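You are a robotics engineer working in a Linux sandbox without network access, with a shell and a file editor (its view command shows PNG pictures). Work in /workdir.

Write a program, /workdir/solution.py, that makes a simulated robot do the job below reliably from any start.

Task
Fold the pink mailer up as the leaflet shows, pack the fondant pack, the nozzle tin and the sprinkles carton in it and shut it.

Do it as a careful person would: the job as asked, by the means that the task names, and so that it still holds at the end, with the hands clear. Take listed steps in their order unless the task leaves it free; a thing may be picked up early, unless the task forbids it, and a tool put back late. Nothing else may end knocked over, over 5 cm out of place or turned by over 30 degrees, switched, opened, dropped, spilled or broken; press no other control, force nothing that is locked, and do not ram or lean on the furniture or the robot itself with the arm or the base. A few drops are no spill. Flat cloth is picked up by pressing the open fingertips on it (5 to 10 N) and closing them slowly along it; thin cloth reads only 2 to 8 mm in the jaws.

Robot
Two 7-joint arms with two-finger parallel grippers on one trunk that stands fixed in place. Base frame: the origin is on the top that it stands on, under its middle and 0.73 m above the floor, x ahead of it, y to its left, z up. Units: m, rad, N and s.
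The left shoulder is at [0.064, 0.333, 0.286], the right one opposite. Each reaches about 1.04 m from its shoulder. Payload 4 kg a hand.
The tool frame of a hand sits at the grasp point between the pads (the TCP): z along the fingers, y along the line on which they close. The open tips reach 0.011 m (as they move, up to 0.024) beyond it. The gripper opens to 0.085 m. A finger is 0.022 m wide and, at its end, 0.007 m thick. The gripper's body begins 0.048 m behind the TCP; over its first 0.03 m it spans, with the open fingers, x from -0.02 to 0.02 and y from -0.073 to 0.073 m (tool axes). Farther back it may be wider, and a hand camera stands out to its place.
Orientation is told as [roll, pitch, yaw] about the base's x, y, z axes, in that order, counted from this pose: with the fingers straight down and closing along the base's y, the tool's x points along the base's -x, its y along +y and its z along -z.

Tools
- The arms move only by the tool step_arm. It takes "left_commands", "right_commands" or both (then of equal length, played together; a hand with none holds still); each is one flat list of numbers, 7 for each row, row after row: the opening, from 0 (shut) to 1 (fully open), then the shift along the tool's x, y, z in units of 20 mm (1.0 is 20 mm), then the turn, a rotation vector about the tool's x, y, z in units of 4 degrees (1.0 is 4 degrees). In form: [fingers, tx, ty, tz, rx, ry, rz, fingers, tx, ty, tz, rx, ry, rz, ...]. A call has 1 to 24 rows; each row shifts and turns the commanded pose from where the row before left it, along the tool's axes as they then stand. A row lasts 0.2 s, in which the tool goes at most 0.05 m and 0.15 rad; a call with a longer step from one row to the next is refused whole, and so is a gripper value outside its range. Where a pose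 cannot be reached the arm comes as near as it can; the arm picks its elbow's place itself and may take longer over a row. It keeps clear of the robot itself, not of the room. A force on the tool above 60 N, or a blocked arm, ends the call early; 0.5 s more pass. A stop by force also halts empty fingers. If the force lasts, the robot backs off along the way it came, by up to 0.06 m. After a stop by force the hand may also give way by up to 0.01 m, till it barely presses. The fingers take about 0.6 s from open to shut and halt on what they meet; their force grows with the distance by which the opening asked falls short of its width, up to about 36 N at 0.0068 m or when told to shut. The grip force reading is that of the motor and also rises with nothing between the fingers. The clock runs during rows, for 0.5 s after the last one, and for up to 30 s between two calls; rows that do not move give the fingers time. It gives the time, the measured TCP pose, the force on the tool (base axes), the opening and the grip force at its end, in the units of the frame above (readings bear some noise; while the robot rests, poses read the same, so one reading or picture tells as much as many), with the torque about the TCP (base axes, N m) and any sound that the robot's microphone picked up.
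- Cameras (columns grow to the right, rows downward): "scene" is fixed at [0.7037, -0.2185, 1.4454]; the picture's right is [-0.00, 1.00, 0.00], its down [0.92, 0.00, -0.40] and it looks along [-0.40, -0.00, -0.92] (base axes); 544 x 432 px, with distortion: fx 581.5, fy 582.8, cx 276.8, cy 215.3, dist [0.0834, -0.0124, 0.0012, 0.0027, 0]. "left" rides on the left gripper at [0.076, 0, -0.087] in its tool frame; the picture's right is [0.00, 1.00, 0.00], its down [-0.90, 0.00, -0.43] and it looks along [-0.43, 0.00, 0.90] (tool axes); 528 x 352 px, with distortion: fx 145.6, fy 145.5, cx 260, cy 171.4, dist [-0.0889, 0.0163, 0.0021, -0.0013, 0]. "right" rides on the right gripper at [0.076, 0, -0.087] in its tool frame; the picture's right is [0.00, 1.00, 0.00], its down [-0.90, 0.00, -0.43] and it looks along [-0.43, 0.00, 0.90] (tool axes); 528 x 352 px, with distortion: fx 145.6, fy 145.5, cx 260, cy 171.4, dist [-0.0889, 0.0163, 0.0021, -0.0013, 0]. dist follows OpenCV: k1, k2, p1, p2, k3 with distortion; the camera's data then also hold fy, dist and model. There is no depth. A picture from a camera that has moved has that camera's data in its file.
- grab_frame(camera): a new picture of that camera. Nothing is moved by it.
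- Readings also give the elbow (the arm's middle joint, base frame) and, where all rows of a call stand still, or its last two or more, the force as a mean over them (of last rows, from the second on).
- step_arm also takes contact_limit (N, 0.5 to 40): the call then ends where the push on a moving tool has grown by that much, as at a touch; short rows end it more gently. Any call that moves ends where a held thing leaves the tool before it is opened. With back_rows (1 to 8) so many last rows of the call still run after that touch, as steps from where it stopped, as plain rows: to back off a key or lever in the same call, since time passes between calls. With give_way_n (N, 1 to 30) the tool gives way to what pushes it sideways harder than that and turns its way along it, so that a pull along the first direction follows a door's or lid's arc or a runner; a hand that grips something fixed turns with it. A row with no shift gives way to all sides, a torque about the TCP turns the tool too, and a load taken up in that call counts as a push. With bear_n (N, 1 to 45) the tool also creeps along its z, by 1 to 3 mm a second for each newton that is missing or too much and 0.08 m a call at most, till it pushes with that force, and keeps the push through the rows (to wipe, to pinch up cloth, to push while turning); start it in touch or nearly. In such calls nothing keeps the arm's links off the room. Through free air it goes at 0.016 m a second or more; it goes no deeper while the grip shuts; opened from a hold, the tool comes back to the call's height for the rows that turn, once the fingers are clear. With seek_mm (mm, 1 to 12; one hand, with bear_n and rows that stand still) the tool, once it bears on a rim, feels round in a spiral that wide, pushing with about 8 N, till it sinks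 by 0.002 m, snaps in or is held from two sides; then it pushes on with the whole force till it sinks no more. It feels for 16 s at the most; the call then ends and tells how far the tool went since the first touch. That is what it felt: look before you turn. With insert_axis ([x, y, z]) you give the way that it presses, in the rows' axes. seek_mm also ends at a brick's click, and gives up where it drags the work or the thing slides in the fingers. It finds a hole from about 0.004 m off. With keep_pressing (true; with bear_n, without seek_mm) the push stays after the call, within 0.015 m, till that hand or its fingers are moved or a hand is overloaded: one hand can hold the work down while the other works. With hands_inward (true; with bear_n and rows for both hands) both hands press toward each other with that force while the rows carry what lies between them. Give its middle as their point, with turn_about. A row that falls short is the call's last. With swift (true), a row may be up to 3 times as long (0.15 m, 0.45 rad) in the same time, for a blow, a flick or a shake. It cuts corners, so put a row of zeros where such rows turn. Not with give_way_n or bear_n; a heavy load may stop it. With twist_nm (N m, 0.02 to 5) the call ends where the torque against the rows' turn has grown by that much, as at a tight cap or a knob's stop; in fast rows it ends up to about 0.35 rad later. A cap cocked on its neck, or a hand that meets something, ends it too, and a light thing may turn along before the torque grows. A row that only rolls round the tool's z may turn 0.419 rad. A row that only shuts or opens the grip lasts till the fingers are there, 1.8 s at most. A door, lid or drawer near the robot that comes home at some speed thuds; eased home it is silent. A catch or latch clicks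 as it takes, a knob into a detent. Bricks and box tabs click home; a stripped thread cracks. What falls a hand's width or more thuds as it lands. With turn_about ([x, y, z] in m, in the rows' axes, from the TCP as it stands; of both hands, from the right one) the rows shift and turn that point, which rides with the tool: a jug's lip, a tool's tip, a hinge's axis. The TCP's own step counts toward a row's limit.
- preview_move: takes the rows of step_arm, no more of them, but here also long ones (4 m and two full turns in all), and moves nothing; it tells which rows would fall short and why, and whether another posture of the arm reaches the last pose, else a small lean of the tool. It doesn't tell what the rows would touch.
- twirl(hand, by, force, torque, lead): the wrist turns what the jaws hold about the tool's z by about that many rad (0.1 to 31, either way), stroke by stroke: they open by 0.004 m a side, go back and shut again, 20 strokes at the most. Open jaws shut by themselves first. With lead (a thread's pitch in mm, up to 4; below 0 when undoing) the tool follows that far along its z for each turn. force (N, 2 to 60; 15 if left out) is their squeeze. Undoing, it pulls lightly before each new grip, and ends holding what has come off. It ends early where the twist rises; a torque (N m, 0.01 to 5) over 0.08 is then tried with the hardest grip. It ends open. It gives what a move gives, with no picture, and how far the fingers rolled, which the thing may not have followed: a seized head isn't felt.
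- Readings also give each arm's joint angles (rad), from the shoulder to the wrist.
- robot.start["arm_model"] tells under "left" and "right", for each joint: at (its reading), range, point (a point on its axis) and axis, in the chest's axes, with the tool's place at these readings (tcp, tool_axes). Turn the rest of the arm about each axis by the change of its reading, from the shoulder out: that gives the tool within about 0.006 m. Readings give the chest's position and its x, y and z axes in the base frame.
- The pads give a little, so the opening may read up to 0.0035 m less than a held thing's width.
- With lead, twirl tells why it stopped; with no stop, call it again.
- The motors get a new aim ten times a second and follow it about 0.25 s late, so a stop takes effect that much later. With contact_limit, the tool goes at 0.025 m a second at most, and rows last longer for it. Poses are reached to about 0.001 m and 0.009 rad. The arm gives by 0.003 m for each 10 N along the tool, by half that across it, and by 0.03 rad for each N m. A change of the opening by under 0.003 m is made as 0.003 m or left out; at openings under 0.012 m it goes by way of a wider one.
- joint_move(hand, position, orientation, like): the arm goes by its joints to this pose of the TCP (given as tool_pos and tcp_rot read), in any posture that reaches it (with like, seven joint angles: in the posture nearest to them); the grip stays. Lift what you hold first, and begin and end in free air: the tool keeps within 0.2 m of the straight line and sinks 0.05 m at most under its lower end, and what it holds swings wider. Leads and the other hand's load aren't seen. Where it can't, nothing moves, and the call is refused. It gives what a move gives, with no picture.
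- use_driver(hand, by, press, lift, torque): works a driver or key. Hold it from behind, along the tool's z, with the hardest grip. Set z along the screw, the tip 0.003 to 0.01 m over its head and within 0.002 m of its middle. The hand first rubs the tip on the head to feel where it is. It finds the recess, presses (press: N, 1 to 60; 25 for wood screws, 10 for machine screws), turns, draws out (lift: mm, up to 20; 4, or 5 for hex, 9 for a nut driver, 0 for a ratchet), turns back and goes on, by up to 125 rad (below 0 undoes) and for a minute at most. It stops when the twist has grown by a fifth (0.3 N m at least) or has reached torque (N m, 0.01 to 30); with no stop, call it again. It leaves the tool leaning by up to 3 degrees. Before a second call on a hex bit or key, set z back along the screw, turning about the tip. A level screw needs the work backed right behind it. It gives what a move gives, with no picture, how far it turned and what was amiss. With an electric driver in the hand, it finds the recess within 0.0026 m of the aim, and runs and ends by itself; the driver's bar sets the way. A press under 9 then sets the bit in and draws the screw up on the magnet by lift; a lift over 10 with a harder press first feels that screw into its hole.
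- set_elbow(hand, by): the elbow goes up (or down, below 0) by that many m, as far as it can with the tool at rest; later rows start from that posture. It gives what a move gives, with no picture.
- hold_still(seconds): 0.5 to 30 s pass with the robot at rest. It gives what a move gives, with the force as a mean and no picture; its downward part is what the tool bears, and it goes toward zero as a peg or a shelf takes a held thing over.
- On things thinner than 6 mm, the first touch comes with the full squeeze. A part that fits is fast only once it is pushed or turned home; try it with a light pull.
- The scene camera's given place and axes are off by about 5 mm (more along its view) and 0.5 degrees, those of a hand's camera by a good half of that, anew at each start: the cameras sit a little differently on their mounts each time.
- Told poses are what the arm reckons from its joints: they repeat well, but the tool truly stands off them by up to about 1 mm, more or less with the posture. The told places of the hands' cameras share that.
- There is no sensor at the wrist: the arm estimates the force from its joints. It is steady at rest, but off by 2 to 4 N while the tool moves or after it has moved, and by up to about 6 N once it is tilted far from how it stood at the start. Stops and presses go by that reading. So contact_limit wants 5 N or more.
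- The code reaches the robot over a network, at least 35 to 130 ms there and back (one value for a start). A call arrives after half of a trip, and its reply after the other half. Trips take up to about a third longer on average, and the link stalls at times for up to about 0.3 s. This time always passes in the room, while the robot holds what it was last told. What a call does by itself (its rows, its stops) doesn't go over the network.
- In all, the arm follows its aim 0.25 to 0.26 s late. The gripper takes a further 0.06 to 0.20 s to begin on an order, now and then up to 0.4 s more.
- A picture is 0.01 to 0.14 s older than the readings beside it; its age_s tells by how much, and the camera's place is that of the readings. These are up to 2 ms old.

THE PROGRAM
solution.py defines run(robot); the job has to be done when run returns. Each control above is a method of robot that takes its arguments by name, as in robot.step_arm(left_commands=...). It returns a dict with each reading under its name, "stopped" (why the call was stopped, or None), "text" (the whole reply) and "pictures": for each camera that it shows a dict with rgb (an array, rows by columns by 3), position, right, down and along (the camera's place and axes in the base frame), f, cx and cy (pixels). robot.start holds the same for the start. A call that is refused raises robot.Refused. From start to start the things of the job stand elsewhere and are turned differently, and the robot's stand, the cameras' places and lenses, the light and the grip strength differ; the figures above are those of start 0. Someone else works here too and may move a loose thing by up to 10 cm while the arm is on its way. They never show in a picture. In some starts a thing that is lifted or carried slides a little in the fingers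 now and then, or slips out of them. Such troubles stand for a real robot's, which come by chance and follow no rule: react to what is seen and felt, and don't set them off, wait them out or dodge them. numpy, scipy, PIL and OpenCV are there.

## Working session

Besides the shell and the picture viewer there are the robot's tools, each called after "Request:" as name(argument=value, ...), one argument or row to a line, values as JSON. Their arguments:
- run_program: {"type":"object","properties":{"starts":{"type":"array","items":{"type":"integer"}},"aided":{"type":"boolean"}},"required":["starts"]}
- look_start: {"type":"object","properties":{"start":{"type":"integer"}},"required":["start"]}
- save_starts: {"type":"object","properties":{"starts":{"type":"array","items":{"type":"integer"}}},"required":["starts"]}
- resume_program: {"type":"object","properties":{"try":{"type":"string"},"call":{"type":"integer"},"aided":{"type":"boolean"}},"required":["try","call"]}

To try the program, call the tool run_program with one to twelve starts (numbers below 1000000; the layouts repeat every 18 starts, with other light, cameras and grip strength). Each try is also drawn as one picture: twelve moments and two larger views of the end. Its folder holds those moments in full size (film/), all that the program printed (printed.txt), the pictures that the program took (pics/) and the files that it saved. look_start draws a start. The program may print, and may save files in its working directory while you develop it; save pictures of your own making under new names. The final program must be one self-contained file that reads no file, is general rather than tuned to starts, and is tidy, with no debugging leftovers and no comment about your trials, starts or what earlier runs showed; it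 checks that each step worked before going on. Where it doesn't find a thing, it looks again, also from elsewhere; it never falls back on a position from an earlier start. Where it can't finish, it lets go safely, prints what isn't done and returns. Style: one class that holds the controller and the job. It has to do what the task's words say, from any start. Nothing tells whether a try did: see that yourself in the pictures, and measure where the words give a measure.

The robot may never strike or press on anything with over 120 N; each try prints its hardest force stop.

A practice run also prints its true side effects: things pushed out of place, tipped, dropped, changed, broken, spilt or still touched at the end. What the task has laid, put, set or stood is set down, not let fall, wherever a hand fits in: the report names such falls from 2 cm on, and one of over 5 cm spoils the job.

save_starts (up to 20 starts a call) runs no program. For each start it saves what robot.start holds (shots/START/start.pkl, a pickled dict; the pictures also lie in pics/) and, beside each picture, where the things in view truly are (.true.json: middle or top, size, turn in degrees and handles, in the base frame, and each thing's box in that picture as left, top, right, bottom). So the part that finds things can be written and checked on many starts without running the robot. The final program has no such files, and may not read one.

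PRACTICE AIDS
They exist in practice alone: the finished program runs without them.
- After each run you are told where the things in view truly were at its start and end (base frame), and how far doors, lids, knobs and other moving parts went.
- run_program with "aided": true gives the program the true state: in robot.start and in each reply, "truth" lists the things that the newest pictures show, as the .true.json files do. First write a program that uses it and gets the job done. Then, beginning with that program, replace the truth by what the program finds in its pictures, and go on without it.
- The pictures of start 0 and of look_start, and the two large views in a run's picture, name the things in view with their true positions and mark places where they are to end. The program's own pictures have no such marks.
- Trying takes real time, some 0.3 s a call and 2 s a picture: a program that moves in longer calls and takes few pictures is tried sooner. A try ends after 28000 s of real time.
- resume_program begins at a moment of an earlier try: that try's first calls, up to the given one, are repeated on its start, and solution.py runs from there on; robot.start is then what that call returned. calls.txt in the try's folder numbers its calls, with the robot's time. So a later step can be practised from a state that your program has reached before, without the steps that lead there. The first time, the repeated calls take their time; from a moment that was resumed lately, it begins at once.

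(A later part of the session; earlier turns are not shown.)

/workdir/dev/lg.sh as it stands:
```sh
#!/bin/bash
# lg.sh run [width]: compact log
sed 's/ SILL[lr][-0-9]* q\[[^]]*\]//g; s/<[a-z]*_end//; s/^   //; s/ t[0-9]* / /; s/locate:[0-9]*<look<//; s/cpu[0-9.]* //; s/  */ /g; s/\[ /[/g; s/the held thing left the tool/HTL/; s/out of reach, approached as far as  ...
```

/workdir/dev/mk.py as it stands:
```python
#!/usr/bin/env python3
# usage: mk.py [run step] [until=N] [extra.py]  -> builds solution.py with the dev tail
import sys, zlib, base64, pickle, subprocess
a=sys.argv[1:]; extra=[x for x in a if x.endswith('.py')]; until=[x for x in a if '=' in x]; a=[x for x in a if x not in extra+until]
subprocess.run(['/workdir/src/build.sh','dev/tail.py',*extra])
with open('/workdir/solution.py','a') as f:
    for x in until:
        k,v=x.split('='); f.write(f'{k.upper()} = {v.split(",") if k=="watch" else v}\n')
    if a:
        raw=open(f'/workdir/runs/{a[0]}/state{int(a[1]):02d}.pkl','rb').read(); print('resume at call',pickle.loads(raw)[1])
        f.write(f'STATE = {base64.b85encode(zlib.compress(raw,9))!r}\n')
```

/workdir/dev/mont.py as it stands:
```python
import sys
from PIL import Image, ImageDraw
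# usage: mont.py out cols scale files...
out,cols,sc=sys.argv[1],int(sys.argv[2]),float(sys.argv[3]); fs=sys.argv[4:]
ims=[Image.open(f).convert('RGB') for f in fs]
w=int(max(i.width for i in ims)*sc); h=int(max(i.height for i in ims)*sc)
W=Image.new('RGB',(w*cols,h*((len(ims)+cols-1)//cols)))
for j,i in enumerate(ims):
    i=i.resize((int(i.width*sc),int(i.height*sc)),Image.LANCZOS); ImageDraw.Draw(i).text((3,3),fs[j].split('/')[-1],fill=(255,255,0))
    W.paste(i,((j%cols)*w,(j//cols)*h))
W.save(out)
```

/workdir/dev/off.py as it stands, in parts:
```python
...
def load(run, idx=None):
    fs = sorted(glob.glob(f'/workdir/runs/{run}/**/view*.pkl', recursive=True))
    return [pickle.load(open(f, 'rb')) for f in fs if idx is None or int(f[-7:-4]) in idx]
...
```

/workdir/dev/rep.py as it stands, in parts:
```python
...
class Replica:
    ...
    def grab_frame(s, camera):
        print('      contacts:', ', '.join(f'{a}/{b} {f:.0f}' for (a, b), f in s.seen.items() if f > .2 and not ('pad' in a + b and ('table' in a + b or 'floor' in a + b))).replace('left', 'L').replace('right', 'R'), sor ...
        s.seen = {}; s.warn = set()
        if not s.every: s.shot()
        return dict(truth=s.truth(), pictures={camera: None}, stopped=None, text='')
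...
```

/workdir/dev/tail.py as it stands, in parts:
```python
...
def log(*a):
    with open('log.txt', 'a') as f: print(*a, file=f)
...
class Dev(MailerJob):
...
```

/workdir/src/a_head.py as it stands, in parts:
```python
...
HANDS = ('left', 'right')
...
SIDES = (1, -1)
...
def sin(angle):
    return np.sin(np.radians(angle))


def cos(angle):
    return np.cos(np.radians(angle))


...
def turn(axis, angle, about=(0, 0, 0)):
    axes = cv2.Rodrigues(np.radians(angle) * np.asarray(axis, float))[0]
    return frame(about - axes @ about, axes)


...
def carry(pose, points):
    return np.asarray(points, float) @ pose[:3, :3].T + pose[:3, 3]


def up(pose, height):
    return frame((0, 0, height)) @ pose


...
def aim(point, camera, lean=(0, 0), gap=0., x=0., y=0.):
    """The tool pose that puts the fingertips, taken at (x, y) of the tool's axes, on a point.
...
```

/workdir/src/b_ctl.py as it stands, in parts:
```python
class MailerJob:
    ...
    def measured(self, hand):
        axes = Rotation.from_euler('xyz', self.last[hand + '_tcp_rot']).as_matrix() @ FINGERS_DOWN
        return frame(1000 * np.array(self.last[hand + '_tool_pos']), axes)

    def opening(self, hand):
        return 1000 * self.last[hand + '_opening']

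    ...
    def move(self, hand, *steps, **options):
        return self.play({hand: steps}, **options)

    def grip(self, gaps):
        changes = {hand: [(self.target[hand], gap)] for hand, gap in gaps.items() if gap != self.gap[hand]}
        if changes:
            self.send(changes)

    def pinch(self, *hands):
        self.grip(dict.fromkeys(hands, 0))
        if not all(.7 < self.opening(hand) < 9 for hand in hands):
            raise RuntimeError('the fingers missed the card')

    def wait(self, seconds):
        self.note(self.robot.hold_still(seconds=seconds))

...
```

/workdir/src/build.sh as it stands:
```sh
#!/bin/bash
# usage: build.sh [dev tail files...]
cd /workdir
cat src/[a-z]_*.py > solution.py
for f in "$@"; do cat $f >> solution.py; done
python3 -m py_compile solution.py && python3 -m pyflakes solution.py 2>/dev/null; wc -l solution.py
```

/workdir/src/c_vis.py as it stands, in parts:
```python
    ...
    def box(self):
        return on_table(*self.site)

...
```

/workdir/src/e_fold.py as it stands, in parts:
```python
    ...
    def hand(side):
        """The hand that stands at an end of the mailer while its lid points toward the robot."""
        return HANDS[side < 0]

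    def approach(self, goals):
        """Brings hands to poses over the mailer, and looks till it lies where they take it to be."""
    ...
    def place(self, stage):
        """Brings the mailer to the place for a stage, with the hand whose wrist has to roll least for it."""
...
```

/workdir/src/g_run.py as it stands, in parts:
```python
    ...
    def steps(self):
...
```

```bash
cd /workdir; dev/lg.sh 065_start47 200 | sed -n '/STEP 5/,$p' | head -70; echo; dev/lg.sh 065_start44 200 | sed -n '/STEP 5/,$p' | head -60
```

```text
STEP 5 locking the first end c189 t298
c190 travel:313<rest |R [-318 -67 172] g0 F[0 0 1] 
c191 grip:260<take_front |L [32 61 75] g54 F[0 -1 0] 
c192 travel:313<approach |L [0 -66 85] g54 F[0 1 1] 
 LOOK approach lr d0.5 m0.005 v60 at[297.3 0.1 89.9] err[0.3 0.1 -0.1] front=76/79 baea-=85/89 in-=88/88
c195 take_front:1100<place |L [0 -57 35] g54 F[0 0 0] 
c196 grip:260<pinch |L [0 -56 31] g3 F[0 0 1] 
c197 slide:1106<place |L [-30 -67 31] g3 F[1 1 2] 
c198 grip:260<let_go |L [0 -56 32] g36 F[1 0 2] 
c199 let_go:1111<place |L [0 -57 92] g36 F[0 1 0] 
c200 travel:313<rest |L [302 -232 171] g36 F[0 -1 1] 
c201 grip:260<raise_back |L [303 -232 171] g33 F[0 -1 1] |R [-251 87 172] g34 F[0 0 1] 
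c202 travel:313<approach |L [100 83 81] g33 F[0 0 0] |R [-99 70 91] g34 F[0 -1 0] 
 LOOK approach lr d0.3 m0.007 v62 at[314.4 -58.9 119.9] err[0.4 0.1 -0. ] front=81/84 frea+=85/91 baea-=85/88 in-=88/90
c205 raise_back:1195 |L [99 83 21] g33 F[0 0 0] 
c206 grip:260<pinch |L [99 83 20] g3 F[-1 0 0] 
c207 raise_back:1203 |L [99 73 29] g3 F[-1 0 3] 
c208 raise_back:1195 |R [-100 71 31] g34 F[0 1 0] 
c209 grip:260<pinch |L [100 73 29] g3 F[1 0 3] |R [-100 71 30] g3 F[-1 1 0] 
c210 grip:260<raise_back |L [100 73 30] g34 F[0 0 2] |R [-100 70 31] g3 F[-1 1 3] 
c211 raise_back:1201 |L [99 45 83] g34 F[0 -1 2] 
c212 raise_back:1203 |L [99 45 83] g34 F[0 0 2] |R [-100 62 34] g3 F[1 1 5] 
c213 raise_back:1195 |L [100 60 32] g34 F[1 0 0] |R [-100 62 33] g3 F[1 1 4] 
c214 grip:260<pinch |L [100 60 32] g3 F[1 0 1] |R [-99 61 33] g3 F[1 0 2] 
c215 grip:260<raise_back |R [-100 61 32] g34 F[1 -1 1] 
c216 raise_back:1201 |R [-99 48 91] g34 F[0 -1 0] 
c217 raise_back:1203 |L [100 46 29] g3 F[-1 -2 2] |R [-99 48 90] g34 F[0 -1 1] 
c218 raise_back:1195 |L [100 47 29] g3 F[-1 -1 3] |R [-100 44 30] g34 F[0 0 2] 
c219 grip:260<pinch |L [99 47 29] g3 F[-2 -1 2] |R [-100 43 31] g3 F[1 0 1] 
c220 slide:1106<raise_back |L [131 64 30] g5 F[-10 -1 1] |R [-46 156 29] g6 F[-31 -15 -3] 
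c221 grip:260<raise_back |L [90 40 32] g34 F[0 -1 2] |R [-109 37 29] g6 F[-21 -20 -1] ["left hand OOR: row 1 (row 1: the arm can't take that pose from this posture; short by 0.0 m and 0.052 rad)"]
TROUBLE RuntimeError("OOR: row 1 (row 1: the arm can't take that pose from this posture; short by 0.0 m and 0.052 rad)")
c222 grip:260<withdraw |R [-115 36 29] g30 F[2 0 0] ["right hand OOR: row 1 (row 1: the arm can't take that pose from this posture; short by 0.0 m and 0.052 rad)"]
c223 grip:260<<module> |L [90 39 34] g50 F[-1 -1 1] |R [-115 36 31] g50 F[2 0 0] 
END v63 at[235 -70 90] err[-55. 12. -6.3] back=2/24 lid=2/0 in+=84/90

STEP 5 locking the first end c240 t386
c241 travel:313<rest |L [31 61 78] g68 F[1 0 -1] |R [-322 -65 170] g0 F[2 1 1] 
c242 grip:260<take_front |L [31 61 75] g54 F[0 -1 -1] 
c243 travel:313<approach |L [0 -66 85] g54 F[0 0 -1] 
 LOOK approach lr d0.5 m0.006 v77 at[298.3 1.4 90. ] err[-0.7 -0.6 -0. ] in+=88/88 in-=89/91
c246 take_front:1100<place |L [0 -56 35] g54 F[-1 -2 0] 
c247 grip:260<pinch |L [1 -56 31] g3 F[0 0 0] 
c248 slide:1106<place |L [-31 -65 31] g3 F[2 1 1] 
c249 grip:260<let_go |L [0 -56 32] g36 F[1 0 0] 
c250 let_go:1111<place |L [1 -56 93] g36 F[0 0 0] 
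c251 travel:313<rest |L [302 -233 172] g36 F[-1 1 0] 
c252 grip:260<raise_back |L [302 -233 171] g33 F[-1 1 0] |R [-251 88 170] g34 F[3 0 0] 
c253 travel:313<approach |L [101 84 81] g33 F[1 -2 -1] |R [-99 72 89] g34 F[1 1 0] 
 LOOK approach lr d0.3 m0.007 v79 at[314.9 -58.4 119.9] err[-0.1 -0.4 0. ] front=80/83 frea+=86/90 in+=88/91 baea-=86/87 in-=88/92
c256 raise_back:1195 |L [100 84 21] g33 F[0 -1 -1] 
c257 grip:260<pinch |L [100 83 20] g3 F[0 0 0] 
c258 raise_back:1203 |L [100 73 30] g3 F[1 1 2] 
c259 raise_back:1195 |R [-99 71 30] g34 F[2 0 2] 
c260 grip:260<pinch |R [-99 72 29] g3 F[-1 -1 2] 
c261 grip:260<raise_back |L [101 73 30] g34 F[1 0 -1] |R [-98 71 30] g3 F[1 -1 3] 
c262 raise_back:1201 |L [100 45 84] g34 F[1 -1 -1] |R [-99 71 30] g3 F[1 -1 3] 
c263 raise_back:1203 |R [-99 64 32] g3 F[-1 1 5] 
c264 raise_back:1195 |L [100 61 33] g34 F[0 0 0] |R [-99 64 32] g3 F[0 2 5] 
c265 grip:260<pinch |L [101 60 32] g3 F[1 1 0] 
c266 grip:260<raise_back |L [100 60 32] g3 F[-1 1 1] |R [-99 63 32] g34 F[1 -1 2] 
c267 raise_back:1201 |R [-99 49 91] g34 F[1 -1 -1] 
c268 raise_back:1203 |L [100 46 30] g3 F[1 1 2] 
c269 raise_back:1195 |R [-99 45 30] g34 F[1 -1 1] 
c270 grip:260<pinch |R [-100 45 29] g3 F[-1 -1 1] 
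c271 slide:1106<raise_back |L [140 66 30] g3 F[-1 -2 0] |R [-35 163 30] g3 F[1 -3 1] 
c272 grip:260<raise_back |L [100 46 30] g34 F[1 -1 0] |R [-100 45 30] g3 F[2 -1 1] 
c273 raise_back:1201 |L [101 20 85] g34 F[2 0 -2] 
c274 raise_back:1203 |L [101 20 85] g34 F[2 0 -2] |R [-100 35 22] g3 F[4 0 4] 
c275 slide:1106<raise_back |R [-107 69 22] g3 F[2 -4 3] 
c276 grip:260<raise_outer |L [109 -15 84] g0 F[2 0 -2] 
c277 travel:313<approach |L [190 7 89] g0 F[-1 1 0] 
 LOOK approach lr d2.8 m0.470 v81 at[201.8 -77.4 91.2] err[-27.2 -0.4 0.7] back=47/86 frea+=86/85 baea+=85/89 in+=88/86 baea-=90/89 in-=88/90
 LOOK approach lrs d2.3 m0.260 v82 at[208.1 -77.4 91.9] err[-20.9 -0.4 1.4] back=47/82
TROUBLE RuntimeError('the mailer cannot be made out')
c281 grip:260<withdraw |L [189 9 90] g30 F[-1 0 0] |R [-98 46 22] g30 F[1 -2 1] 
c282 withdraw:339 |L [194 2 134] g30 F[0 0 -1] 
c283 withdraw:339 |R [-100 23 60] g30 F[2 -1 -2] 
c284 travel:313<withdraw |R [-100 22 130] g30 F[2 -3 -1] 
c285 travel:313<rest |L [391 -170 172] g30 F[-1 0 -2] |R [-249 -148 169] g30 F[2 1 0] 
c286 swing:273<rest |L [392 -170 170] g30 F[-1 -1 -1] 
c287 swing:273<rest |L [392 -171 170] g30 F[-1 0 -1] |R [-248 -148 170] g30 F[2 0 1] 
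STEP 5 locking the first end c287 AGAIN
 GAUGE back 82
 GAUGE ou+ 0
 LOOK locate:1523<review lrs d3.0 m0.402 v85 at[209.6 -82.6 87.3] err[-51.4 2.4 0.7] front=79/76 back=26/84 lid=2/0 in+=88/89 baea-=86/89 in-=88/92
 GAUGE back 84
 GAUGE ou+ 0
 LOOK locate:1523<review lrs d3.4 m0.371 v85 at[208.2 -82.7 86.3] err[-52.8 2.3 -0.7]OLD
c291 travel:313<rest |R [-227 -172 170] g30 F[2 2 1] 
c292 grip:260<take_front |L [412 -131 174] g54 F[-1 0 -1] 
c293 travel:313<approach |L [-1 -67 85] g54 F[1 0 1] 
 LOOK approach lr d3.3 m0.317 v87 at[205.6 -84.2 89. ] err[-55.4 0.8 2.5] back=26/82
 LOOK approach lrs d2.5 m0.304 v88 at[209. -83.5 88.5] err[-52. 1.5 1.9]
TROUBLE RuntimeError('the mailer cannot be made out')
c297 withdraw:339 |L [-2 -67 131] g54 F[-1 0 0] 
```

View /workdir/runs/065_start47/film/11_360s.png

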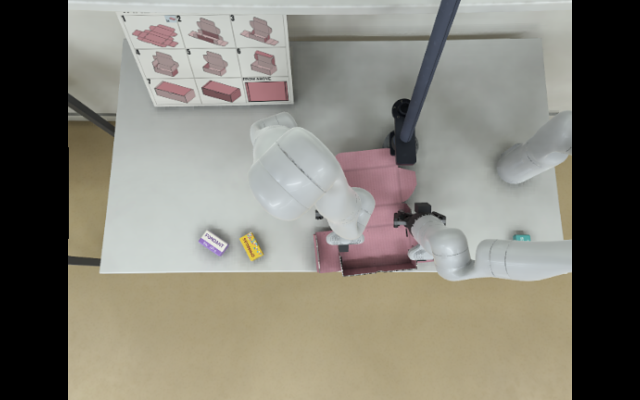

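```bash
cd /workdir; for r in 40 48 51; do dev/lg.sh 065_start$r 200 | sed -n '/STEP 5/,$p' | grep -E "raise_back|pinch" | sed -n '3,22p' | grep -v grip; echo; done; dev/mk.py 065_start47 5 until=6 watch=raise_back
```

```text
c248 raise_back:1195 |L [100 84 20] g33 F[0 0 0] 
c250 raise_back:1203 |L [99 73 30] g3 F[0 1 2] 
c251 raise_back:1195 |R [-99 72 30] g34 F[-2 0 -1] 
c254 raise_back:1201 |L [100 46 83] g34 F[-1 -1 -1] 
c255 raise_back:1203 |R [-100 62 33] g3 F[-1 -1 4] 
c256 raise_back:1195 |L [99 61 33] g34 F[1 0 0] |R [-100 62 33] g3 F[-1 -1 3] 
c259 raise_back:1201 |R [-100 50 91] g34 F[-1 -1 0] 
c260 raise_back:1203 |L [99 47 32] g3 F[1 0 7] 
c261 raise_back:1195 |R [-100 44 30] g34 F[-1 -2 0] 
c263 slide:1106<raise_back |L [139 65 32] g3 F[-2 -1 4] |R [-35 163 30] g3 F[-3 -1 1] 
c265 raise_back:1201 |L [100 20 84] g34 F[1 1 -2] 
c266 raise_back:1203 |L [100 20 84] g34 F[1 0 -2] |R [-100 34 24] g3 F[-1 -4 8] 
c267 slide:1106<raise_back |R [-107 66 24] g3 F[0 -8 11] 

c238 raise_back:1195 |L [100 84 21] g33 F[2 -1 -2] 
c240 raise_back:1203 |L [99 73 30] g3 F[-1 0 0] |R [-98 70 90] g34 F[1 2 0] 
c241 raise_back:1195 |R [-100 71 30] g34 F[0 1 0] 
c244 raise_back:1201 |L [100 46 84] g34 F[0 -1 -2] 
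c245 raise_back:1203 |R [-100 61 33] g3 F[0 3 5] 
c246 raise_back:1195 |L [100 60 33] g34 F[0 0 0] 
c249 raise_back:1201 |R [-100 48 90] g34 F[1 1 -2] 
c250 raise_back:1203 |L [99 46 31] g3 F[-1 -1 0] 
c251 raise_back:1195 |R [-100 44 30] g34 F[0 2 0] 
c253 slide:1106<raise_back |L [141 66 31] g3 F[1 -4 3] |R [-34 163 30] g3 F[-1 2 0] 
c255 raise_back:1201 |L [100 20 85] g34 F[1 -3 -1] 
c256 raise_back:1203 |R [-100 33 25] g3 F[1 2 7] 
c257 slide:1106<raise_back |R [-106 66 25] g3 F[2 -3 7] 

c194 raise_back:1195 |L [99 84 21] g33 F[3 1 0] |R [-101 70 90] g34 F[-1 1 0] 
c196 raise_back:1203 |L [99 73 30] g3 F[1 -2 1] 
c197 raise_back:1195 |L [100 73 30] g3 F[0 -2 2] |R [-100 72 30] g34 F[1 0 0] 
c200 raise_back:1201 |L [99 46 83] g34 F[2 0 -4] 
c201 raise_back:1203 |L [99 46 83] g34 F[2 -1 -3] |R [-101 63 33] g3 F[0 2 4] 
c202 raise_back:1195 |L [99 60 32] g34 F[1 0 2] 
c205 raise_back:1201 |R [-101 50 91] g34 F[0 1 -2] 
c206 raise_back:1203 |L [100 47 32] g3 F[3 2 5] |R [-100 50 90] g34 F[0 1 -2] 
c207 raise_back:1195 |R [-100 45 31] g34 F[-1 1 -1] 
c209 slide:1106<raise_back |L [137 64 32] g3 F[-2 -4 7] |R [-36 162 30] g3 F[0 0 0] 
c211 raise_back:1201 |L [100 19 84] g34 F[2 2 -4] 
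c212 raise_back:1203 |L [100 20 84] g34 F[2 1 -4] |R [-100 34 25] g3 F[-2 0 7] 
c213 slide:1106<raise_back |R [-106 66 24] g3 F[-1 -5 9] 

1562 solution.py
resume at call 189
```

Request:
resume_program(
  try="065_start47",
  call=189,
  aided=true,
)

```text
start 47: the program ran to its end; ended at 359 s after 61 calls; force stops 0; side effects: none; picture: runs/066_start47/film.png
truly, at the start (base frame, m): pink mailer middle [0.26, -0.159, 0.002], turned 78.0 degrees; fondant pack middle [0.279, -0.536, 0.012], turned 56.0 degrees; pink mailer inside top [0.256, -0.159, 0.003], turned 78.0 degrees; nozzle tin middle [0.233, 0.14, 0.011], turned -134.0 degrees; sprinkles carton middle [0.056, 0.107, 0.013], turned -152.0 degrees; pink mailer right front ear middle [0.368, -0.055, 0.002], turned to -0.0 degrees (shut 90.0, open 0.0); pink mailer right wall top middle [0.294, 0.002, 0.002], turned to 0.0 degrees (shut 90.0, open 0.0); pink mailer right outer wall middle [0.287, -0.03, 0.002], turned to -0.0 degrees (shut 90.0, open 0.0); pink mailer right inner wall middle [0.3, 0.033, 0.002], turned to 0.0 degrees (shut 90.0, open 0.0); pink mailer front wall middle [0.343, -0.177, 0.002], turned to -0.0 degrees (shut 90.0, open 0.0); pink mailer right back ear middle [0.203, -0.02, 0.002], turned to 0.0 degrees (shut 90.0, open 0.0); pink mailer back wall middle [0.176, -0.142, 0.002], turned to -0.0 degrees (shut 90.0, open 0.0); pink mailer right lid wing middle [0.116, -0.013, 0.002], turned to 0.0 degrees (shut 90.0, open 0.0); pink mailer left front ear middle [0.316, -0.299, 0.002], turned to -0.0 degrees (shut 90.0, open 0.0); pink mailer lid middle [0.094, -0.124, 0.002], turned to -0.0 degrees (shut 90.0, open 0.0); pink mailer left outer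 wall middle [0.232, -0.289, 0.002], turned to -0.0 degrees (shut 90.0, open 0.0)
truly, at the end (base frame, m): pink mailer middle [0.292, -0.083, 0.002], turned 98.0 degrees; fondant pack middle [0.279, -0.536, 0.012], turned 56.0 degrees; pink mailer inside top [0.288, -0.084, 0.003], turned 98.0 degrees; nozzle tin middle [0.29, 0.33, 0.011], turned 180.0 degrees; sprinkles carton middle [0.29, -0.429, 0.013], turned -151.0 degrees; pink mailer right back ear middle [0.196, 0.007, 0.026], turned to 85.1 degrees (shut 90.0, open 0.0); pink mailer left back ear middle [0.222, -0.195, 0.026], turned to 85.6 degrees (shut 90.0, open 0.0); pink mailer left lid wing middle [0.138, -0.218, 0.002], turned to 0.5 degrees (shut 90.0, open 0.0); pink mailer right outer wall middle [0.275, 0.048, 0.002], turned to 0.0 degrees (shut 90.0, open 0.0); pink mailer right inner wall middle [0.27, 0.082, 0.031], turned to 83.6 degrees (shut 90.0, open 0.0); pink mailer back wall middle [0.207, -0.094, 0.002], turned to -0.0 degrees (shut 90.0, open 0.0); pink mailer right wall top middle [0.271, 0.08, 0.002], turned to 8.5 degrees (shut 90.0, open 0.0); pink mailer right lid wing middle [0.109, 0.007, 0.002], turned to 0.4 degrees (shut 90.0, open 0.0); pink mailer right front ear middle [0.316, 0.023, 0.033], turned to 85.1 degrees (shut 90.0, open 0.0); pink mailer lid middle [0.124, -0.105, 0.002], turned to 0.0 degrees (shut 90.0, open 0.0); pink mailer left outer wall middle [0.31, -0.215, 0.002], turned to 0.4 degrees (shut 90.0, open 0.0)
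truly, parts that move: pink mailer right front ear turns from 90 (shut) to 0 (open) degrees: -0 at the start, -3.3 to 150.7 on the way, 85.1 at the end; pink mailer right wall top turns from 90 (shut) to 0 (open) degrees: 0 at the start, 0 to 22.6 on the way, 8.5 at the end; pink mailer right outer wall turns from 90 (shut) to 0 (open) degrees: -0 at the start, -0.3 to 0.5 on the way, 0 at the end; pink mailer right inner wall turns from 90 (shut) to 0 (open) degrees: 0 at the start, 0 to 154.4 on the way, 83.6 at the end; pink mailer front wall turns from 90 (shut) to 0 (open) degrees: -0 at the start, -0 to 142.3 on the way, 80.7 at the end; pink mailer right back ear turns from 90 (shut) to 0 (open) degrees: 0 at the start, 0 to 149.7 on the way, 85.1 at the end; pink mailer back wall turns from 90 (shut) to 0 (open) degrees: -0 at the start, -0 to 13 on the way, -0 at the end; pink mailer right lid wing turns from 90 (shut) to 0 (open) degrees: 0 at the start, 0 to 0.4 on the way, 0.4 at the end
Trouble while locking the first end: out of reach, approached as far as the arm can: row 1 (row 1: the arm can't take that pose from this posture; short by 0.0 m and 0.052 rad).
Stopped: out of reach, approached as far as the arm can: row 1 (row 1: the arm can't take that pose from this posture; short by 0.0 m and 0.052 rad). Not done: locking the first end.
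end 250 359.1
```

```bash
cd /workdir; dev/lg.sh 066_start47 200 | sed -n '12,40p'; cat runs/065_start47/printed.txt; tail -40 runs/065_start47/calls.txt | cut -c1-220; ls runs/066_start47/pics | tail -50 | tr '\n' ' '
```

```text
c201 grip:260<raise_back |L [302 -232 171] g33 F[0 0 0] |R [-251 87 172] g34 F[0 -1 0] 
c202 travel:313<approach |L [99 83 81] g33 F[1 1 0] |R [-99 70 91] g34 F[1 0 0] 
 LOOK approach lr d0.3 m0.006 v62 at[314.6 -58.1 120. ] err[0.6 -0.1 0.1] frea+=85/90 baea-=85/88 in-=88/90
c205 raise_back:1195 |L [99 84 21] g33 F[0 0 1] |R [-100 70 91] g34 F[0 0 0] frea+=85 baea+=85 ri+=9 in+=88 frea-=88 baea-=85 in-=88 
c208 grip:260<pinch |L [99 84 21] g3 F[1 0 1] 
c209 raise_back:1203 |L [100 73 29] g3 F[0 1 4] back=13 baea+=90 
c212 raise_back:1195 |L [100 73 29] g3 F[0 1 3] |R [-99 71 31] g34 F[0 -1 0] 
c215 grip:260<pinch |L [100 73 29] g3 F[0 1 3] |R [-100 70 30] g3 F[0 0 0] 
c216 grip:260<raise_back |L [100 73 30] g34 F[-1 1 1] back=9 baea+=85 baea-=93 
c219 raise_back:1201 |L [100 45 83] g34 F[-1 0 1] ri-=8 
c222 raise_back:1203 |R [-100 61 34] g3 F[1 0 5] back=11 baea-=95 
c225 raise_back:1195 |L [100 61 33] g34 F[0 0 1] |R [-100 61 33] g3 F[0 0 4] 
c228 grip:260<pinch |L [99 60 32] g3 F[-1 0 1] 
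c229 grip:260<raise_back |L [99 60 32] g3 F[-1 1 2] |R [-99 61 33] g34 F[0 -1 0] back=8 baea+=90 baea-=86 
c232 raise_back:1201 |L [99 60 32] g3 F[-1 1 2] |R [-100 48 91] g34 F[0 -1 0] 
c235 raise_back:1203 |L [99 46 30] g3 F[-1 -1 3] back=11 
c238 raise_back:1195 |L [99 46 30] g3 F[-1 -1 3] |R [-99 43 31] g34 F[1 0 2] 
c241 grip:260<pinch |L [99 47 30] g3 F[0 0 3] |R [-100 43 30] g3 F[-1 0 2] 
c242 slide:1106<raise_back |L [131 64 30] g5 F[-10 2 1] |R [-46 156 28] g6 F[-30 -14 -2] back=5 baea+=88 baea-=95 ou-=3 
c245 grip:260<raise_back |L [90 39 33] g34 F[0 -2 2] |R [-109 37 29] g6 F[-21 -20 -1] back=0 baea+=85 baea-=97 ou-=2 ["left hand OOR: row 1 (row 1: the arm can't take that pose from this posture; shor
TROUBLE RuntimeError("OOR: row 1 (row 1: the arm can't take that pose from this posture; short by 0.0 m and 0.052 rad)")
c248 grip:260<withdraw |L [90 40 32] g34 F[-1 -2 1] |R [-114 37 28] g30 F[1 -1 0] ["right hand OOR: row 1 (row 1: the arm can't take that pose from this posture; short by 0.0 m and 0.052 rad)"]
c249 grip:260<<module> |L [90 39 34] g50 F[-1 -2 1] |R [-114 36 31] g50 F[1 -1 0] 
END v63 at[235 -70 90] err[-57. 13. -7.5] back=-0/24 in+=84/90 baea-=86/88
Trouble while locking the first end: out of reach, approached as far as the arm can: row 1 (row 1: the arm can't take that pose from this posture; short by 0.0 m and 0.052 rad).
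Stopped: out of reach, approached as far as the arm can: row 1 (row 1: the arm can't take that pose from this posture; short by 0.0 m and 0.052 rad). Not done: locking the first end; locking the second end; packing the fondant pack; packing the nozzle tin; packing the sprinkles carton; lowering the lid; tucking the lid in.
end 224 359.4
185 294.9 s grab_frame
186 295.2 s grab_frame
187 295.4 s grab_frame
188 296.9 s step_arm
189 298.1 s step_arm
190 301.9 s step_arm
191 302.9 s step_arm
192 308.4 s step_arm
193 308.5 s grab_frame
194 308.7 s grab_frame
195 310.1 s step_arm
196 311.5 s step_arm
197 314.4 s step_arm
198 315.6 s step_arm
199 316.6 s step_arm
200 322.0 s step_arm
201 323.1 s step_arm
202 327.2 s step_arm
203 327.2 s grab_frame
204 327.4 s grab_frame
205 328.9 s step_arm
206 330.1 s step_arm
207 332.3 s step_arm
208 333.5 s step_arm
209 334.7 s step_arm
210 335.9 s step_arm
211 336.9 s step_arm
212 338.2 s step_arm
213 340.0 s step_arm
214 341.2 s step_arm
215 342.3 s step_arm
216 344.1 s step_arm
217 347.0 s step_arm
218 348.2 s step_arm
219 350.1 s step_arm
220 353.1 s step_arm
221 355.1 s step_arm
222 357.5 s step_arm
223 359.4 s step_arm
224 359.5 s grab_frame
245_left.json 245_left.png 246_right.json 246_right.png 248_left.json 248_left.png 249_right.json 249_right.png 252_left.json 252_left.png 253_right.json 253_right.png 255_left.json 255_left.png 256_right.json 256_right.png 258_left.json 258_left.png 259_right.json 259_right.png 261_left.json 261_left.png 262_right.json 262_right.png 265_left.json 265_left.png 266_right.json 266_right.png 268_left.json 268_left.png 269_right.json 269_right.png 272_left.json 272_left.png 273_right.json 273_right.png 275_left.json 275_left.png 276_right.json 276_right.png 279_left.json 279_left.png 280_right.json 280_right.png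 282_left.json 282_left.png 283_right.json 283_right.png 286_scene.json 286_scene.png 
```

```bash
cd /workdir; python3 - <<'E'
import pickle,glob
for r in sorted(glob.glob('runs/06[25]_start*')):
    out=[]
    for f in sorted(glob.glob(r+'/view*.pkl')):
        d=pickle.load(open(f,'rb'))['last']
        for h in ('left','right'):
            if d[h+'_gripper_force']>5: out.append((h[0],round(d[h+'_opening']*1000),round(d[h+'_gripper_force'])))
    print(r,sorted(set(o for o in out if o[1]>1))[:14])
E
python3 dev/mont.py v/m.png 2 1 runs/066_start47/pics/248_left.png runs/066_start47/pics/249_right.png runs/066_start47/pics/272_left.png runs/066_start47/pics/273_right.png
```

```text
runs/062_start14 [('l', 3, 38), ('l', 3, 39), ('l', 38, 44), ('l', 40, 43), ('l', 70, 10), ('l', 70, 11), ('r', 3, 38), ('r', 3, 39), ('r', 42, 43), ('r', 70, 9), ('r', 70, 10), ('r', 70, 11)]
runs/062_start18 [('l', 70, 10), ('l', 71, 11), ('r', 3, 25), ('r', 3, 26), ('r', 71, 10), ('r', 72, 11)]
runs/062_start19 [('l', 3, 36), ('l', 38, 41), ('l', 40, 41), ('l', 70, 12), ('l', 70, 13), ('r', 3, 36), ('r', 42, 41), ('r', 70, 9), ('r', 70, 11)]
runs/062_start21 [('l', 3, 39), ('l', 40, 44), ('l', 71, 11), ('r', 3, 38), ('r', 3, 39), ('r', 38, 44), ('r', 42, 44), ('r', 70, 9), ('r', 70, 10), ('r', 70, 11)]
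runs/062_start23 [('l', 72, 10), ('l', 72, 11), ('r', 3, 22), ('r', 72, 12), ('r', 72, 13)]
runs/062_start24 [('l', 70, 12), ('l', 71, 12), ('r', 3, 38), ('r', 3, 39), ('r', 71, 12)]
runs/062_start27 [('l', 3, 36), ('l', 40, 41), ('l', 42, 40), ('l', 70, 10), ('l', 70, 11), ('r', 3, 35), ('r', 3, 36), ('r', 38, 40), ('r', 70, 10), ('r', 70, 11), ('r', 70, 12)]
runs/062_start7 [('l', 3, 34), ('l', 40, 38), ('l', 70, 11), ('l', 70, 12), ('r', 3, 33), ('r', 3, 34), ('r', 42, 39), ('r', 70, 10), ('r', 71, 11), ('r', 71, 12)]
runs/065_start40 [('l', 3, 29), ('l', 3, 30), ('l', 38, 35), ('l', 40, 34), ('l', 70, 10), ('l', 70, 12), ('r', 3, 30), ('r', 42, 34), ('r', 70, 10), ('r', 70, 11)]
runs/065_start42 [('l', 3, 20), ('l', 3, 21), ('l', 40, 25), ('l', 42, 25), ('l', 72, 10), ('l', 72, 11), ('r', 3, 19), ('r', 3, 20), ('r', 38, 25), ('r', 72, 9), ('r', 72, 10), ('r', 73, 10)]
runs/065_start44 [('l', 72, 10), ('l', 73, 11), ('l', 73, 12), ('r', 3, 19), ('r', 72, 11), ('r', 72, 12)]
runs/065_start47 [('l', 72, 10), ('l', 72, 11), ('l', 72, 12), ('r', 71, 10), ('r', 72, 10), ('r', 72, 11)]
runs/065_start48 [('l', 3, 36), ('l', 3, 37), ('l', 38, 42), ('l', 40, 42), ('l', 71, 11), ('l', 71, 12), ('l', 72, 12), ('r', 3, 36), ('r', 3, 37), ('r', 42, 41), ('r', 70, 10), ('r', 71, 11), ('r', 71, 12)]
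runs/065_start51 [('l', 3, 22), ('l', 38, 26), ('l', 40, 27), ('l', 71, 9), ('r', 3, 22), ('r', 42, 27), ('r', 71, 10)]
runs/065_start52 [('l', 3, 35), ('l', 38, 40), ('l', 40, 39), ('l', 71, 11), ('l', 71, 12), ('r', 3, 34), ('r', 3, 35), ('r', 42, 40), ('r', 71, 9), ('r', 71, 10)]
runs/065_start53 [('l', 3, 20), ('l', 38, 25), ('l', 40, 25), ('l', 71, 10), ('l', 72, 11), ('r', 3, 20), ('r', 42, 24), ('r', 72, 11), ('r', 72, 12)]
```

View /workdir/v/m.png

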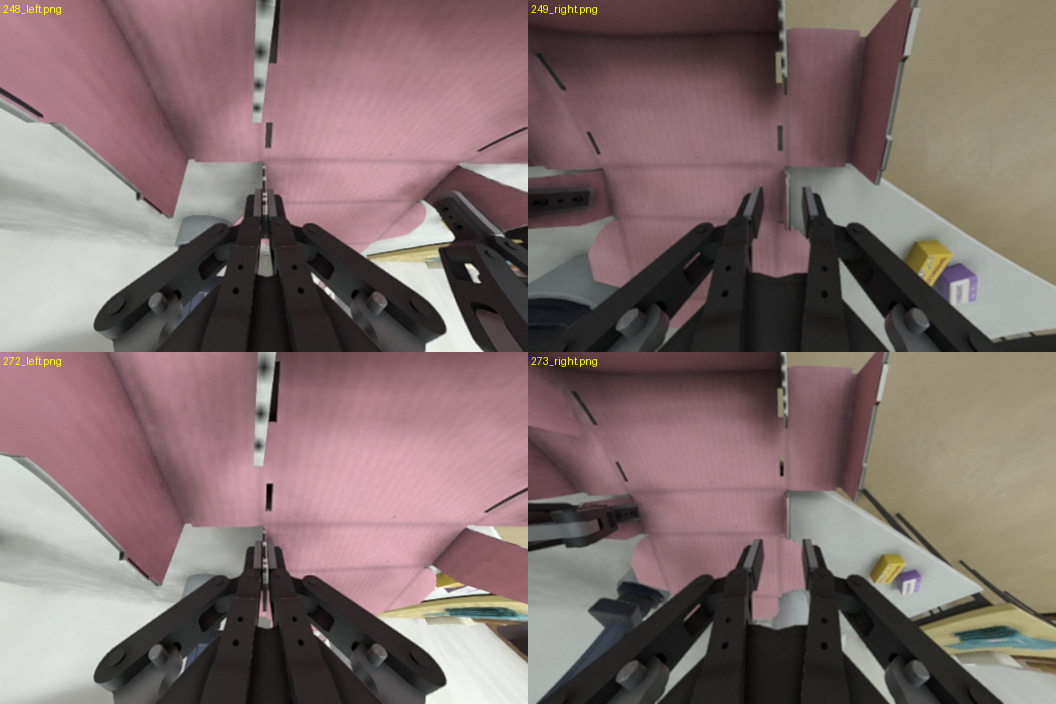

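```bash
cd /workdir
cat > /tmp/x1.py <<'E'
def ft(s, tag):
    s.quiet = True; s.wait(.5); s.quiet = False
    o = tag
    for h in HANDS:
        o += f" {h[0]} g{s.opening(h):.1f}/{s.last[h+'_gripper_force']:.0f} F{s.box[:3,:3].T @ s.last[h+'_ft_force']} T{np.round(100*s.box[:3,:3].T @ s.last[h+'_wrist_torque'])}"
    s.fresh = set()
    for t in s.robot.grab_frame(camera='left').get('truth') or []: s.T[t['name']] = t; s.fresh.add(t['name'])
    c = carry(np.linalg.inv(s.box), 1000*np.array(s.T['pink mailer']['centre']))
    print(o, 'back', s.T['pink mailer back wall']['now'], 'ear', s.T['pink mailer right back ear']['now'], 'floor', c)
def run(robot):
    s = Dev(robot); s.steps(); s.keep = False
    s.place('raising')
    def grasp(side, start, lean, angle):
        ear = (side * 100, 56.5 + 27 * cos(start) - 26 * sin(start), 27 * sin(start) + 26 * cos(start) - 5.5)
        return turn(X, angle - start, np.array([0, 56.5, 1.5])) @ aim(ear, -90, (0, -lean))
    s.grip(dict.fromkeys(HANDS, 34))
    s.approach({s.hand(k): up(grasp(k, 0, 3, 0), 60) for k in SIDES})
    print('call', s.robot.n)
    s.move('left', grasp(1, 0, 3, 0)); ft(s, 'open'); s.pinch('left'); ft(s, 'pinch')
    for a in (5, 10, 15, 20, 25):
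        s.move('left', grasp(1, 0, 3, a), spin=25); ft(s, str(a))
    s.move('left', up(grasp(1, 0, 3, 25), -1)); ft(s, 'down1')
    s.move('left', up(grasp(1, 0, 3, 25), -3)); ft(s, 'down3')
    s.grip({'left': 34}); ft(s, 'open')
E
dev/mk.py 065_start47 5 /tmp/x1.py
```

```text
1586 solution.py
resume at call 189
```

Request:
resume_program(
  try="065_start47",
  call=189,
  aided=true,
)

```text
start 47: the program ran to its end; ended at 348 s after 45 calls; force stops 0; side effects: none; picture: runs/067_start47/film.png
truly, at the start (base frame, m): pink mailer middle [0.26, -0.159, 0.002], turned 78.0 degrees; fondant pack middle [0.279, -0.536, 0.012], turned 56.0 degrees; pink mailer inside top [0.256, -0.159, 0.003], turned 78.0 degrees; nozzle tin middle [0.233, 0.14, 0.011], turned -134.0 degrees; sprinkles carton middle [0.056, 0.107, 0.013], turned -152.0 degrees; pink mailer right front ear middle [0.368, -0.055, 0.002], turned to -0.0 degrees (shut 90.0, open 0.0); pink mailer right wall top middle [0.294, 0.002, 0.002], turned to 0.0 degrees (shut 90.0, open 0.0); pink mailer right outer wall middle [0.287, -0.03, 0.002], turned to -0.0 degrees (shut 90.0, open 0.0); pink mailer right inner wall middle [0.3, 0.033, 0.002], turned to 0.0 degrees (shut 90.0, open 0.0); pink mailer front wall middle [0.343, -0.177, 0.002], turned to -0.0 degrees (shut 90.0, open 0.0); pink mailer right back ear middle [0.203, -0.02, 0.002], turned to 0.0 degrees (shut 90.0, open 0.0); pink mailer back wall middle [0.176, -0.142, 0.002], turned to -0.0 degrees (shut 90.0, open 0.0); pink mailer right lid wing middle [0.116, -0.013, 0.002], turned to 0.0 degrees (shut 90.0, open 0.0); pink mailer left front ear middle [0.316, -0.299, 0.002], turned to -0.0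 degrees (shut 90.0, open 0.0); pink mailer lid middle [0.094, -0.124, 0.002], turned to -0.0 degrees (shut 90.0, open 0.0); pink mailer left outer wall middle [0.232, -0.289, 0.002], turned to -0.0 degrees (shut 90.0, open 0.0)
truly, at the end (base frame, m): pink mailer middle [0.322, -0.054, 0.002], turned 119.0 degrees; fondant pack middle [0.279, -0.536, 0.012], turned 56.0 degrees; pink mailer inside top [0.319, -0.056, 0.003], turned 119.0 degrees; nozzle tin middle [0.29, 0.33, 0.011], turned 180.0 degrees; sprinkles carton middle [0.29, -0.429, 0.013], turned -151.0 degrees; pink mailer right back ear middle [0.199, -0.007, 0.027], turned to 85.4 degrees (shut 90.0, open 0.0); pink mailer left back ear middle [0.299, -0.184, 0.027], turned to 85.2 degrees (shut 90.0, open 0.0); pink mailer right outer wall middle [0.257, 0.061, 0.002], turned to -0.0 degrees (shut 90.0, open 0.0); pink mailer right inner wall middle [0.242, 0.089, 0.031], turned to 88.1 degrees (shut 90.0, open 0.0); pink mailer right wall top middle [0.241, 0.09, 0.002], turned to 9.2 degrees (shut 90.0, open 0.0); pink mailer right lid wing middle [0.118, -0.039, 0.002], turned to 0.5 degrees (shut 90.0, open 0.0); pink mailer right front ear middle [0.304, 0.053, 0.033], turned to 85.2 degrees (shut 90.0, open 0.0); pink mailer back wall middle [0.247, -0.096, 0.002], turned to -0.5 degrees (shut 90.0, open 0.0); pink mailer left inner wall middle [0.403, -0.198, 0.031], turned to 88.2 degrees (shut 90.0, open 0.0); pink mailer left lid wing middle [0.229, -0.236, 0.002], turned to 0.2 degrees (shut 90.0, open 0.0); pink mailer left outer wall middle [0.387, -0.17, 0.002], turned to -0.2 degrees (shut 90.0, open 0.0)
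truly, parts that move: pink mailer right front ear turns from 90 (shut) to 0 (open) degrees: -0 at the start, -0 to 85.4 on the way, 85.2 at the end; pink mailer right wall top turns from 90 (shut) to 0 (open) degrees: 0 at the start, 0 to 9.2 on the way, 9.2 at the end; pink mailer right outer wall turns from 90 (shut) to 0 (open) degrees: -0 at the start, -0 to 0.2 on the way, -0 at the end; pink mailer right inner wall turns from 90 (shut) to 0 (open) degrees: 0 at the start, 0 to 88.4 on the way, 88.1 at the end; pink mailer front wall turns from 90 (shut) to 0 (open) degrees: -0 at the start, -0 to 90.1 on the way, 80.7 at the end; pink mailer right back ear turns from 90 (shut) to 0 (open) degrees: 0 at the start, 0 to 90.1 on the way, 85.4 at the end; pink mailer back wall turns from 90 (shut) to 0 (open) degrees: -0 at the start, -0.5 to 13.1 on the way, -0.5 at the end; pink mailer right lid wing turns from 90 (shut) to 0 (open) degrees: 0 at the start, 0 to 0.5 on the way, 0.5 at the end
call 204
open l g32.7/0 F[-0.2  0.7  1.7] T[-20. -30.  -7.] r g34.0/0 F[-0.1 -1.1  0.6] T[ 16. -14.   1.] back -0.1 ear 85.1 floor [-0.4  0.5  2. ]
pinch l g2.6/18 F[-0.3  0.6  1.2] T[-14. -33.  -1.] r g34.0/0 F[-0.1 -1.1  0.6] T[ 19. -15.   0.] back -0.0 ear 90.0 floor [0.5 0.1 2. ]
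5 l g2.6/18 F[-0.2  0.   0.6] T[ -8. -10.  -8.] r g34.0/0 F[-0.1 -1.1  0.5] T[ 19. -12.   1.] back 4.6 ear 89.9 floor [-0.4  0.5  2. ]
10 l g2.6/18 F[0.9 0.5 2. ] T[-19.  -7.  15.] r g34.0/0 F[-0.1 -1.2  0.6] T[ 18. -14.   1.] back 9.0 ear 90.1 floor [-0.9 -0.3  2. ]
15 l g2.6/18 F[ 0.6 -0.3  2.8] T[-19. -10.  -4.] r g34.0/0 F[-0.1 -1.1  0.5] T[ 18. -14.   1.] back 13.1 ear 89.9 floor [-0.9 -0.3  2. ]
20 l g3.3/18 F[0.7 0.8 3.7] T[-44.  -1.  -3.] r g34.0/0 F[-0.1 -1.1  0.5] T[ 17. -14.   1.] back 12.3 ear 90.0 floor [-0.1 -3.   3. ]
25 l g2.6/18 F[0.2 0.3 2.5] T[-31.   8.  -3.] r g34.0/0 F[-0.1 -1.1  0.5] T[ 18. -14.   2.] back 12.4 ear 89.8 floor [-0.3 -5.3  3. ]
down1 l g2.6/18 F[0.3 0.7 2.8] T[-26.   5.  -9.] r g34.0/0 F[-0.1 -1.1  0.5] T[ 19. -13.   0.] back 12.4 ear 89.8 floor [-0.8 -6.1  3. ]
down3 l g2.6/18 F[0.2 0.5 2.7] T[-30.   7. -11.] r g34.0/0 F[-0.1 -1.1  0.5] T[ 19. -12.  -1.] back 12.9 ear 89.8 floor [-0.8 -6.1  2. ]
open l g34.0/0 F[-0.4 -0.7  1. ] T[ -5. -13.  -8.] r g34.0/0 F[-0.1 -1.2  0.5] T[ 21. -12.   0.] back -0.5 ear 85.4 floor [-0.  -8.9  2. ]
```

View /workdir/runs/067_start47/film.png

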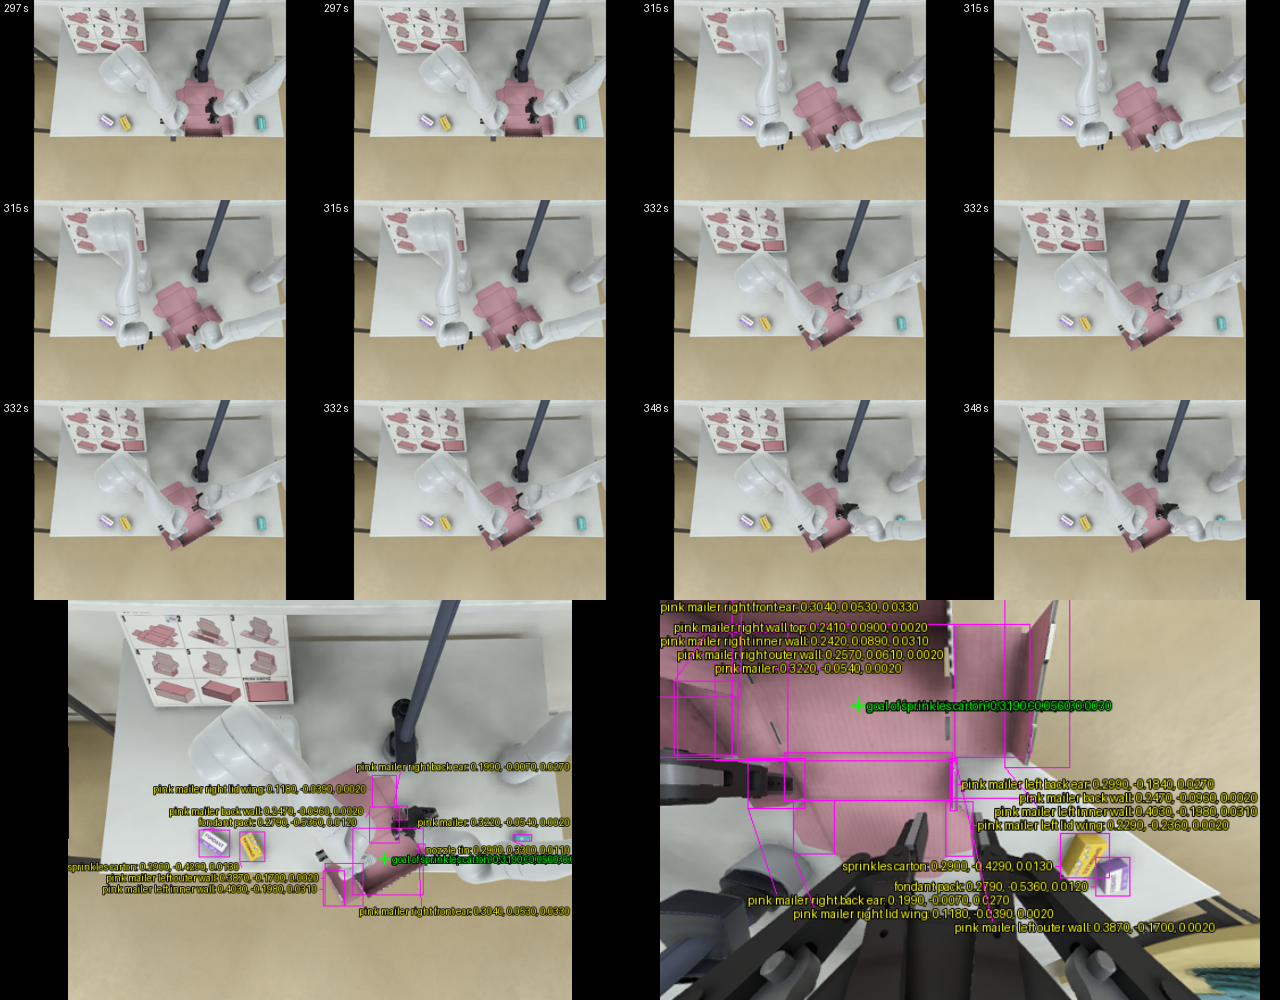

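```bash
cd /workdir; cat > /tmp/x0.py <<'E'
def ft(s, tag):
    s.quiet = True; s.wait(.5); s.quiet = False
    o = tag
    for h in HANDS:
        o += f" {h[0]} g{s.opening(h):.1f}/{s.last[h+'_gripper_force']:.0f} F{s.box[:3,:3].T @ s.last[h+'_ft_force']} T{100*(s.box[:3,:3].T @ s.last[h+'_wrist_torque'])[0]:.0f}"
    s.fresh = set()
    for t in s.robot.grab_frame(camera='left').get('truth') or []: s.T[t['name']] = t; s.fresh.add(t['name'])
    c = carry(np.linalg.inv(s.box), 1000*np.array(s.T['pink mailer']['centre']))
    log(o, 'back', s.T['pink mailer back wall']['now'], 'ear', s.T['pink mailer right back ear']['now'], 'floor', c)
E
cat > /tmp/x1.py <<'E'
def run(robot):
    s = Dev(robot); s.steps(); s.keep = False
    s.belief.update(x=314.6, y=-58.1, yaw=120); s.target = {h: s.measured(h) for h in HANDS}; s.gap = dict.fromkeys(HANDS, 34)
    def grasp(side, start, lean, angle, a=27, b=26):
        ear = (side * 100, 56.5 + a * cos(start) - b * sin(start), a * sin(start) + b * cos(start) - 5.5)
        return turn(X, angle - start, np.array([0, 56.5, 1.5])) @ aim(ear, -90, (0, -lean))
    s.move('left', grasp(1, 0, -10, 0, 24, 14)); ft(s, 'open'); s.pinch('left'); ft(s, 'pinch')
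    for a in (10, 15, 20, 25, 30, 35):
        s.move('left', grasp(1, 0, -10, a, 24, 14), spin=25); ft(s, str(a))
    s.grip({'left': 34}); ft(s, 'open')
E
dev/mk.py 065_start47 5 /tmp/x0.py /tmp/x1.py
```

```text
1581 solution.py
resume at call 189
```

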